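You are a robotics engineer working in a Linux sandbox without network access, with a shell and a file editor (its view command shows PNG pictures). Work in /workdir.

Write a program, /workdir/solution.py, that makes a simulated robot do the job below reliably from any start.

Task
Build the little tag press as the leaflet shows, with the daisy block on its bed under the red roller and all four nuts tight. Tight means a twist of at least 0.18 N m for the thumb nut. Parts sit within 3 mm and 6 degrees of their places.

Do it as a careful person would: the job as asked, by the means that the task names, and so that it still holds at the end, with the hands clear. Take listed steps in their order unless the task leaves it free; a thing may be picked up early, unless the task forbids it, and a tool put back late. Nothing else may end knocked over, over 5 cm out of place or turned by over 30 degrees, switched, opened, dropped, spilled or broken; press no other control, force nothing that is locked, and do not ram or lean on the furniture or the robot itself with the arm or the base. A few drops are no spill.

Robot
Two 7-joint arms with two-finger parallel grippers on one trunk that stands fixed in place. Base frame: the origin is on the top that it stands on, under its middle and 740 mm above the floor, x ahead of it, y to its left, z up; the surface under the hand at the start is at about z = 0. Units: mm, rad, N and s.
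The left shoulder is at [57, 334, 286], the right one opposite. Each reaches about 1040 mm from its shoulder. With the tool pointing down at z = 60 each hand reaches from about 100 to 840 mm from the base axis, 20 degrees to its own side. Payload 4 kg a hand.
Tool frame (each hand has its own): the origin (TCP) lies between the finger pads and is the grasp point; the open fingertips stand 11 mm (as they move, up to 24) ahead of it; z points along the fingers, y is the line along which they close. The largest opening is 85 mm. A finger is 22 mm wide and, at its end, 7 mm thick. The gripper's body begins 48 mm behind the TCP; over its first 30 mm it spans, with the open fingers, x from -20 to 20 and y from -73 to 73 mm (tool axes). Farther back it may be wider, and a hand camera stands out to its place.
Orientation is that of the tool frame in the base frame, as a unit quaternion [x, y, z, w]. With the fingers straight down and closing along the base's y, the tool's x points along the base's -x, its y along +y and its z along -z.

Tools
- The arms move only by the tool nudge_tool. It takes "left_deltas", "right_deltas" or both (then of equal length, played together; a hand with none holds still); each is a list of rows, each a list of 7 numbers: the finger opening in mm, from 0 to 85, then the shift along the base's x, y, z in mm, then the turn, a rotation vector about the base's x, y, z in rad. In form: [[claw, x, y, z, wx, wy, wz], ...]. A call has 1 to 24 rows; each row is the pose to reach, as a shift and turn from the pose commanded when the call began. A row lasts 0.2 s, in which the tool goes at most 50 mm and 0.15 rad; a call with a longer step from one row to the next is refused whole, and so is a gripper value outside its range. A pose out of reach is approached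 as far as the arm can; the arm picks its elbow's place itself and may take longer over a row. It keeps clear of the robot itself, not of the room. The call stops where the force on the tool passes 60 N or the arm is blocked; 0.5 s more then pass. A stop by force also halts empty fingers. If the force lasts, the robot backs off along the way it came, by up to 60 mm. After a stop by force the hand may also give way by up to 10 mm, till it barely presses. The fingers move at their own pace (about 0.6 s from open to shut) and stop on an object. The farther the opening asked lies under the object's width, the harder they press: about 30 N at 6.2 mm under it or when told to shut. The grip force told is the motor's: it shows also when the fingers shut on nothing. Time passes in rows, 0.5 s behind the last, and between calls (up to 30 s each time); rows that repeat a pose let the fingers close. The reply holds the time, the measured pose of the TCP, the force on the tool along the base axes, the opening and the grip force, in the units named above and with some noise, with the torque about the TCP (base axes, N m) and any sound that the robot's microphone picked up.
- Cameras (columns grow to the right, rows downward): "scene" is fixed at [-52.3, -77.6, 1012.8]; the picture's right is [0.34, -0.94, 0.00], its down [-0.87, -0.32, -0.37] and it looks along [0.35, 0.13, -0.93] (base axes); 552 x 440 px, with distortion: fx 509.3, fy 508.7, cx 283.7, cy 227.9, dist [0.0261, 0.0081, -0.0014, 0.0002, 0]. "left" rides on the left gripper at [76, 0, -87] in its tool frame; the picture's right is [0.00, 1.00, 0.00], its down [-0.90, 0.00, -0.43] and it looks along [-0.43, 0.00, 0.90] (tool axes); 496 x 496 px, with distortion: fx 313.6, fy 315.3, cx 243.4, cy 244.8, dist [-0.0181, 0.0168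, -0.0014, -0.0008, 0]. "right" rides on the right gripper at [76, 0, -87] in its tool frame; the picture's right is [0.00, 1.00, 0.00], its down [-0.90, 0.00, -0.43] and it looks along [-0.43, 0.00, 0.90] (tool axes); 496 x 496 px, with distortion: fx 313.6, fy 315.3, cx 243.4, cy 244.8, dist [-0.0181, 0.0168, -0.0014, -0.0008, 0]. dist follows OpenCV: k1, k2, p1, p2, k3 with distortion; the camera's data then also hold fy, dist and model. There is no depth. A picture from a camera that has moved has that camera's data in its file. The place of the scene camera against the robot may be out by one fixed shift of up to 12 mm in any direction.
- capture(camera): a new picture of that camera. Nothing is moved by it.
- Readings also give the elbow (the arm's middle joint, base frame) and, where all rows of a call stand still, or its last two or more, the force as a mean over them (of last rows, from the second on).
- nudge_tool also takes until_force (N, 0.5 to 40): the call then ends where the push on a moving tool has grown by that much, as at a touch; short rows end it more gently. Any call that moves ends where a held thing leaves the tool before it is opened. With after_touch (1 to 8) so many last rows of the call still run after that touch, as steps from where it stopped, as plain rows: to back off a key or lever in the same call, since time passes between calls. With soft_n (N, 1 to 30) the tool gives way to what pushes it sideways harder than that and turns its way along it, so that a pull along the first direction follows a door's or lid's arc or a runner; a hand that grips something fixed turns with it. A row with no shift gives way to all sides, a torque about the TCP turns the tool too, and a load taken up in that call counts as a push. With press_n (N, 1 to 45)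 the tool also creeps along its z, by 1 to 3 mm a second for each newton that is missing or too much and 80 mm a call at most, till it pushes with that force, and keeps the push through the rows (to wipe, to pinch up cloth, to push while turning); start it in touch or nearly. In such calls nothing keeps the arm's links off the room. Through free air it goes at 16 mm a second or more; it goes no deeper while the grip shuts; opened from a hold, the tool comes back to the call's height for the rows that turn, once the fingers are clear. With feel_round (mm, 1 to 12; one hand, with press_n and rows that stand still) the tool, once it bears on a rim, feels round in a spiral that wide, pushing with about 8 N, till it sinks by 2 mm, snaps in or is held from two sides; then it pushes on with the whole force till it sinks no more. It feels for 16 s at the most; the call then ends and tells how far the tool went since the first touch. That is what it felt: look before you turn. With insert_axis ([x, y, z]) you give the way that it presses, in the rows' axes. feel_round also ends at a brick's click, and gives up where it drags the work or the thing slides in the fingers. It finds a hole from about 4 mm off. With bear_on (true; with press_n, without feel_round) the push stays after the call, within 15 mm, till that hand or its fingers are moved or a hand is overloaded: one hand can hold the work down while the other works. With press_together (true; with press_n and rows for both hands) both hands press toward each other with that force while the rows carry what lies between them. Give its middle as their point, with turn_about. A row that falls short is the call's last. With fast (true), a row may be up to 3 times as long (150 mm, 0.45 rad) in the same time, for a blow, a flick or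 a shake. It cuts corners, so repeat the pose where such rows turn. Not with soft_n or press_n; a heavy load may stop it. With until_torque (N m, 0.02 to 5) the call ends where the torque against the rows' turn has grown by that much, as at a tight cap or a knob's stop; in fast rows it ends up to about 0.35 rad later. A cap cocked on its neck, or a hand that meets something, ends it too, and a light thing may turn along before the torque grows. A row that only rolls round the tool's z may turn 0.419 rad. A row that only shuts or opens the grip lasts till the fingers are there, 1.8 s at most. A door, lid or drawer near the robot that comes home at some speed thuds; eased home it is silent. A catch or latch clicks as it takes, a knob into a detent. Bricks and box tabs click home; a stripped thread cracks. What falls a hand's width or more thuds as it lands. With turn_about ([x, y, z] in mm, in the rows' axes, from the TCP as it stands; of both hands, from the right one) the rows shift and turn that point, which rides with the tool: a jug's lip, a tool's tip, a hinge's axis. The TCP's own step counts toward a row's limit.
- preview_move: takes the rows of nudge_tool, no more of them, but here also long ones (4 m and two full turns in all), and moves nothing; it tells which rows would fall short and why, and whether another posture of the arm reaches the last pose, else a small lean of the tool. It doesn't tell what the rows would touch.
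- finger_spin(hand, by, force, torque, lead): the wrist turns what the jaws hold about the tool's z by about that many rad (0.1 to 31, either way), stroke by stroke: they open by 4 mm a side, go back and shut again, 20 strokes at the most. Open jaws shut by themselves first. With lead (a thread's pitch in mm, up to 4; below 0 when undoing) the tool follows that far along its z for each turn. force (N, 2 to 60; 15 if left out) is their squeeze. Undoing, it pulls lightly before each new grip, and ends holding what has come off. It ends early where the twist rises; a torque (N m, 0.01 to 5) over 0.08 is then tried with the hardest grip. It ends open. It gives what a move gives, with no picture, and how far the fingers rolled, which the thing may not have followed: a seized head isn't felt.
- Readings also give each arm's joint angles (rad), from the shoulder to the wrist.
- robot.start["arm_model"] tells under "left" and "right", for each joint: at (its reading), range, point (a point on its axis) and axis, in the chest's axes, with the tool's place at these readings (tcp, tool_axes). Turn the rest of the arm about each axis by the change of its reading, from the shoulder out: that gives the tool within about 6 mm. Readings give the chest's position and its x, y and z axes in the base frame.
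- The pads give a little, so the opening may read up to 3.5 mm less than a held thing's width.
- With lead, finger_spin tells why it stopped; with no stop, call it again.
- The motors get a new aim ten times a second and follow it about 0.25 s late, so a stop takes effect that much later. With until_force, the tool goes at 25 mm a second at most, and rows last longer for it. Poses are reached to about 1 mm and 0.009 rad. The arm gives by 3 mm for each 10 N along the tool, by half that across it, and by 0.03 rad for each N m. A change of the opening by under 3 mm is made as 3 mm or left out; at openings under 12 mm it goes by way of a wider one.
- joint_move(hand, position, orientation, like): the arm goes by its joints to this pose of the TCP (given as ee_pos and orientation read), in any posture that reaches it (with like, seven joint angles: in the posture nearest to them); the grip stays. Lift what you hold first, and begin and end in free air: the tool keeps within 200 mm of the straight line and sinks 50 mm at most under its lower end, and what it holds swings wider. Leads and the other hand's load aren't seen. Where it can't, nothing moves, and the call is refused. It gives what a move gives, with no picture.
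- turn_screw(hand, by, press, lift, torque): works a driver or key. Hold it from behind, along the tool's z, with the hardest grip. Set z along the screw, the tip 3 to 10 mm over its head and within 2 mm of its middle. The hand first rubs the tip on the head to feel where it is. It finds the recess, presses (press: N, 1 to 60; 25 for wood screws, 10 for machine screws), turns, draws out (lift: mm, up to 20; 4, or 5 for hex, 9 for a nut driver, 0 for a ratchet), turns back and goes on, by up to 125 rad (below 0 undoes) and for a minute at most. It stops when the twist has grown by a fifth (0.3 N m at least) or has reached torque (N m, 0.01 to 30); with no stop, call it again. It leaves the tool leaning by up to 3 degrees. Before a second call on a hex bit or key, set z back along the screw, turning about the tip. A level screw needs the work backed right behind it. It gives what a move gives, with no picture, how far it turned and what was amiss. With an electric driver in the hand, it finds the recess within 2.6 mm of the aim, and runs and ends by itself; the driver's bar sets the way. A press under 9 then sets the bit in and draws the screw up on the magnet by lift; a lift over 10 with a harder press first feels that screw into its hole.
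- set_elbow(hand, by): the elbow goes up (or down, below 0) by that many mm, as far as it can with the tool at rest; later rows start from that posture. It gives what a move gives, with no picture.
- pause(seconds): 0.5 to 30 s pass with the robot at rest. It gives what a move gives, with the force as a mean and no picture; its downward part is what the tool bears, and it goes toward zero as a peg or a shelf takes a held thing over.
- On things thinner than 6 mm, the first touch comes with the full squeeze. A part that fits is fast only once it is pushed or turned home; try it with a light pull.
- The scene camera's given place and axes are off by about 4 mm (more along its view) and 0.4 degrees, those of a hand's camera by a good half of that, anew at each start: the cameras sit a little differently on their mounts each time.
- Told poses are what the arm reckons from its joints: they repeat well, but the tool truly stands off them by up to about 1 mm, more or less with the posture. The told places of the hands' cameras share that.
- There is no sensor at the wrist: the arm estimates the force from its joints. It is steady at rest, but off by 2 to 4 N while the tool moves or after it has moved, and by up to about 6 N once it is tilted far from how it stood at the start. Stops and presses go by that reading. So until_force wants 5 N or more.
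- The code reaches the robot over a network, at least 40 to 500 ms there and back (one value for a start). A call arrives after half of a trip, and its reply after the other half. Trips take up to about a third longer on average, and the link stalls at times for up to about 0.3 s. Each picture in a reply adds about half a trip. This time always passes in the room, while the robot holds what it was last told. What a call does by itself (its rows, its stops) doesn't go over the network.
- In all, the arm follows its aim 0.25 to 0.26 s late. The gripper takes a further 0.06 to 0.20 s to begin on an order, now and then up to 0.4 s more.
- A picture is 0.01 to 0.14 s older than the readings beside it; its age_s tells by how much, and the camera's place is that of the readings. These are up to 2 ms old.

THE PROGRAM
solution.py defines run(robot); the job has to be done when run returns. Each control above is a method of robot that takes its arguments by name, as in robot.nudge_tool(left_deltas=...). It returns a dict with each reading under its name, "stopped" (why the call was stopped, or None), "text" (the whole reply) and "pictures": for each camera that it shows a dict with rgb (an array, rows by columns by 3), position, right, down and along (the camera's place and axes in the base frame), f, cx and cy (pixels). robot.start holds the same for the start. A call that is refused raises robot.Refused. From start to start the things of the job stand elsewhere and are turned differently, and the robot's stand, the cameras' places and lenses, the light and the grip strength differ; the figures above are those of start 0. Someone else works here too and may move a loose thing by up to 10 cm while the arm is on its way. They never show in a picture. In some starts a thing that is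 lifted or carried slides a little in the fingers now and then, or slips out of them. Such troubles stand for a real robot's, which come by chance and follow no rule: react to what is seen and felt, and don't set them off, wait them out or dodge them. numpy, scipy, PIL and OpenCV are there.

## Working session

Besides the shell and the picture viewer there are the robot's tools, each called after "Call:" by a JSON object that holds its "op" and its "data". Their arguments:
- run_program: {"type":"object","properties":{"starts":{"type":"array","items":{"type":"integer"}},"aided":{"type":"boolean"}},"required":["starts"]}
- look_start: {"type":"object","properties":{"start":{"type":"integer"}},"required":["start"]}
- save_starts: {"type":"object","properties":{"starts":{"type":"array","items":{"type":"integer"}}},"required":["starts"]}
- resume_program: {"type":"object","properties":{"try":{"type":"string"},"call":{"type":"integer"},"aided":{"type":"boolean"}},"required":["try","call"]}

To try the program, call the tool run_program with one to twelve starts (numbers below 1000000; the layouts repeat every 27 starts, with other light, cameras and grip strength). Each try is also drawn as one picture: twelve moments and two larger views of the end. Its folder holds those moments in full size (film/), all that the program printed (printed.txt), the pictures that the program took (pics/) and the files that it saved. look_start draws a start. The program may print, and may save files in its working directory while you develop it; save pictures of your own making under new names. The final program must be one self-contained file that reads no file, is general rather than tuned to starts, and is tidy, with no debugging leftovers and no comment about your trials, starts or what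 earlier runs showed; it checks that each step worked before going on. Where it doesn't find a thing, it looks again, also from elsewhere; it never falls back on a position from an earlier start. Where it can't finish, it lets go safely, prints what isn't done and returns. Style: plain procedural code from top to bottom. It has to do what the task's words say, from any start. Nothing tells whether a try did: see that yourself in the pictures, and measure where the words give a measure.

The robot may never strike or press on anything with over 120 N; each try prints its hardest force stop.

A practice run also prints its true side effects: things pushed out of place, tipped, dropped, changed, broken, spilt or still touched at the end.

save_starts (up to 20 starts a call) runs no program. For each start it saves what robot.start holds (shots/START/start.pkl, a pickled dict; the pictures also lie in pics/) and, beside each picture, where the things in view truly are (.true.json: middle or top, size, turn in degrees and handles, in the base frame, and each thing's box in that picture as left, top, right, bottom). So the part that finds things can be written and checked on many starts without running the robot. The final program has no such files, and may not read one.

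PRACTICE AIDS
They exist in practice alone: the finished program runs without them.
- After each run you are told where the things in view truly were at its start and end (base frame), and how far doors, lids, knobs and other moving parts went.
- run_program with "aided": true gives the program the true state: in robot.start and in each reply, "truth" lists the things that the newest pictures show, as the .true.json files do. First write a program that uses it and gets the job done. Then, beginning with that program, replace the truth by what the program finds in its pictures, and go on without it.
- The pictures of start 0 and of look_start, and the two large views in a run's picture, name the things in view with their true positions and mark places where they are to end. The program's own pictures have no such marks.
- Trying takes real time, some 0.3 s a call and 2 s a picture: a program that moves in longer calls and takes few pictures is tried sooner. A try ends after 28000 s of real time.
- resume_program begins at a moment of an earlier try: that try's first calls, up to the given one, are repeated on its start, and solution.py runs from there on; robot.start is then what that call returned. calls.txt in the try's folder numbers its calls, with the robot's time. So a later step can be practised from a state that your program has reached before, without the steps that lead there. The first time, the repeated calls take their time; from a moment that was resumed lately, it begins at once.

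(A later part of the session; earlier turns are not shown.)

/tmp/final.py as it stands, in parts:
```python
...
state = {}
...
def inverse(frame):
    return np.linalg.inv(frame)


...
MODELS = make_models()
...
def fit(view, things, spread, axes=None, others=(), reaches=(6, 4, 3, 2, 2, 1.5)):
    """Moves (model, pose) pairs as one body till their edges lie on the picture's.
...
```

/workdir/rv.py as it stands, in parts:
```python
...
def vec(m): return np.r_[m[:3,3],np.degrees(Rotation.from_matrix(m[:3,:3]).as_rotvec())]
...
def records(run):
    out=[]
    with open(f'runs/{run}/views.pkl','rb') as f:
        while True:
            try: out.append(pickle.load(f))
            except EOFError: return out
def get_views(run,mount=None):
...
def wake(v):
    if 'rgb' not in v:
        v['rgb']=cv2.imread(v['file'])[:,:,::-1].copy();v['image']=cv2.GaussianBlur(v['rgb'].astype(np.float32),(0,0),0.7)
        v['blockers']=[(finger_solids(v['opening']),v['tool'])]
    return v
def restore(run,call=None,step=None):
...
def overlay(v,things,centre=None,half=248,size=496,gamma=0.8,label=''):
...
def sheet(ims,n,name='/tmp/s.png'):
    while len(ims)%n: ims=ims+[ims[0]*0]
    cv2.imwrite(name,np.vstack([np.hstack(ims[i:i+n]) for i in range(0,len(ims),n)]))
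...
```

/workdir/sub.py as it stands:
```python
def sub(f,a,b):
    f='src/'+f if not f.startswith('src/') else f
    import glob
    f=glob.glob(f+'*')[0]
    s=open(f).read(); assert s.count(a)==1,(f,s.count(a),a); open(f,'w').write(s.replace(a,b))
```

View /tmp/s.png

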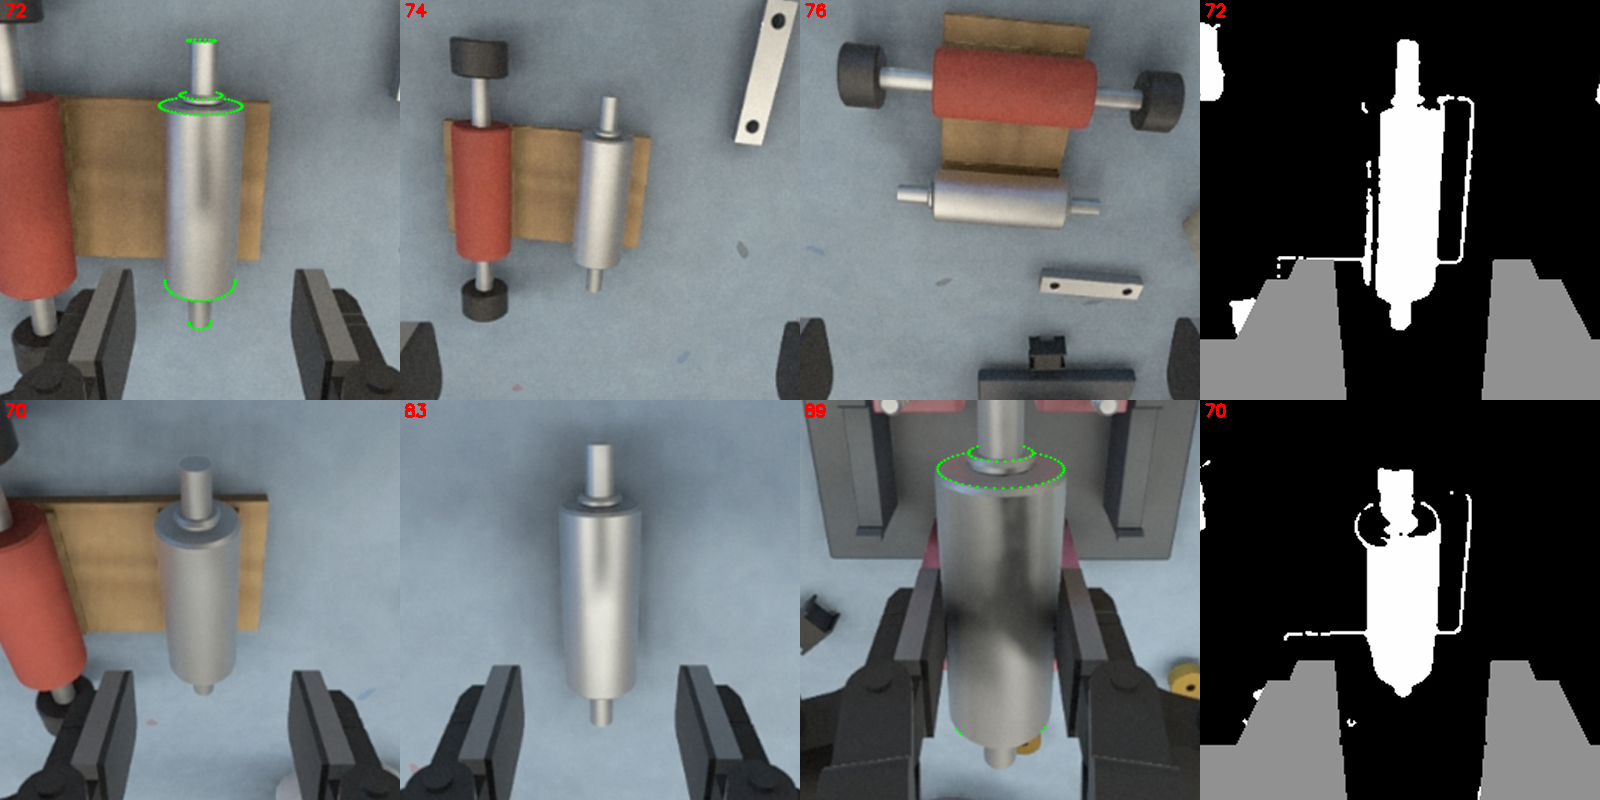

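```bash
cd /workdir; python - <<'EOF'
from sub import sub
sub('b_','''    covered = np.zeros(len(edges), bool)
''','''    covered = np.zeros(len(edges), bool)
''')
sub('b_','''covered |= np.all(probes @ planes[:, :3].T < planes[:, 3] - 1e-6, axis=1)''','''covered |= np.all(probes @ planes[:, :3].T < planes[:, 3] - 1e-6, axis=1) & (edges[:, 12] == 0)''')
EOF
export OMP_NUM_THREADS=1 OPENBLAS_NUM_THREADS=1
python - <<'EOF'
from rv import *
ims=[]
def hand_fit(v,kind,P,spread,others=()):
    m,s,c=fit(wake(v),[(MODELS[kind],P)],spread,v['tool'],others);print(vec(inverse(v['tool'])@m@v['tool']),s,c);return m@P
for run,calls in (('014_start23',(72,)),('014_start0',(70,74,83,87,89,91))):
    V=get_views(run);R=records(run)
    for c in calls:
        t=[t for r in R if r['tag']!='view' and r['call']==c for t in r['things']][0]
        P=hand_fit(V[c],'steel',t[1],(1.5,0.5,0.15,0.01,0.015,0.02));hand_fit(V[c],'steel',t[1],(3,0.5,3,0.01,0.1,0.02))
        ims.append(overlay(V[c],[('steel',P)],P[:3,3],150,400))
restore('014_start0',34);ims.append(overlay(V[34],[('base',state['press'])],None,248,400));print(fit(V[34],[(MODELS['base'],state['press'])],(3,3,.1,1e-4,1e-4,.03),others=[(MODELS['frame'],V[34]['tool']@state['load'][1])]))
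sheet(ims,4)
EOF
```

```text
[-0.59573535  0.1503502   0.00698142 -0.31144303  0.26327106  0.86105351] 0.6695652173913044 230
[-0.50830288  0.16410984  0.40058154 -0.32781994  0.08837391  0.89193222] 0.6956521739130435 230
[-0.53617225  0.03585842 -0.04438125 -0.00933443  0.45121096  0.0569149 ] 0.9147982062780269 223
[-0.68844077  0.02107393 -1.09333637 -0.03044748  0.85364088  0.07905451] 0.9282511210762332 223
[ 0.02878098  0.01309899 -0.0504791  -0.00362825  0.06078699  0.00805339] 0.8914285714285715 175
[ 0.12065007  0.00797715 -0.24548761 -0.00042345  0.10020155  0.02911653] 0.8983050847457628 177
[-0.49359135  0.02869118 -0.00088797 -0.05549398  0.41363718  0.16344415] 0.7229437229437229 231
[-0.70568022  0.03053212 -0.25223676 -0.05983353  0.64620681  0.17787188] 0.7316017316017316 231
[ 0.03149237 -0.10478449 -0.00698518  0.04038127  0.11451922  0.38066829] 0.5683453237410072 139
[ 0.13915065 -0.09459986 -0.40725973  0.0358803  -0.16276871  0.33032446] 0.5899280575539568 139
[-0.00809823 -0.04042861 -0.03429886  0.01875132  0.15961153 -0.06989338] 0.34074074074074073 135
[ 0.89287244 -0.07651599 -1.91705857  0.03124246  1.2215867  -0.04651297] 0.3897058823529412 136
[-0.0144399  -0.18850081 -0.01002034  0.08224104  0.2244373   0.04244557] 0.5481481481481482 135
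[ 0.74373503 -0.25905356 -1.77567009  0.10063181  0.56160387  0.28171465] 0.5555555555555556 135
(array([[ 0.99999988, -0.00049248, -0.00000764, -0.19178318],
       [ 0.00049248,  0.99999988,  0.00000405, -0.12068888],
       [ 0.00000764, -0.00000406,  1.        , -0.09520341],
       [ 0.        ,  0.        ,  0.        ,  1.        ]]), 0.8690476190476191, 588)
```

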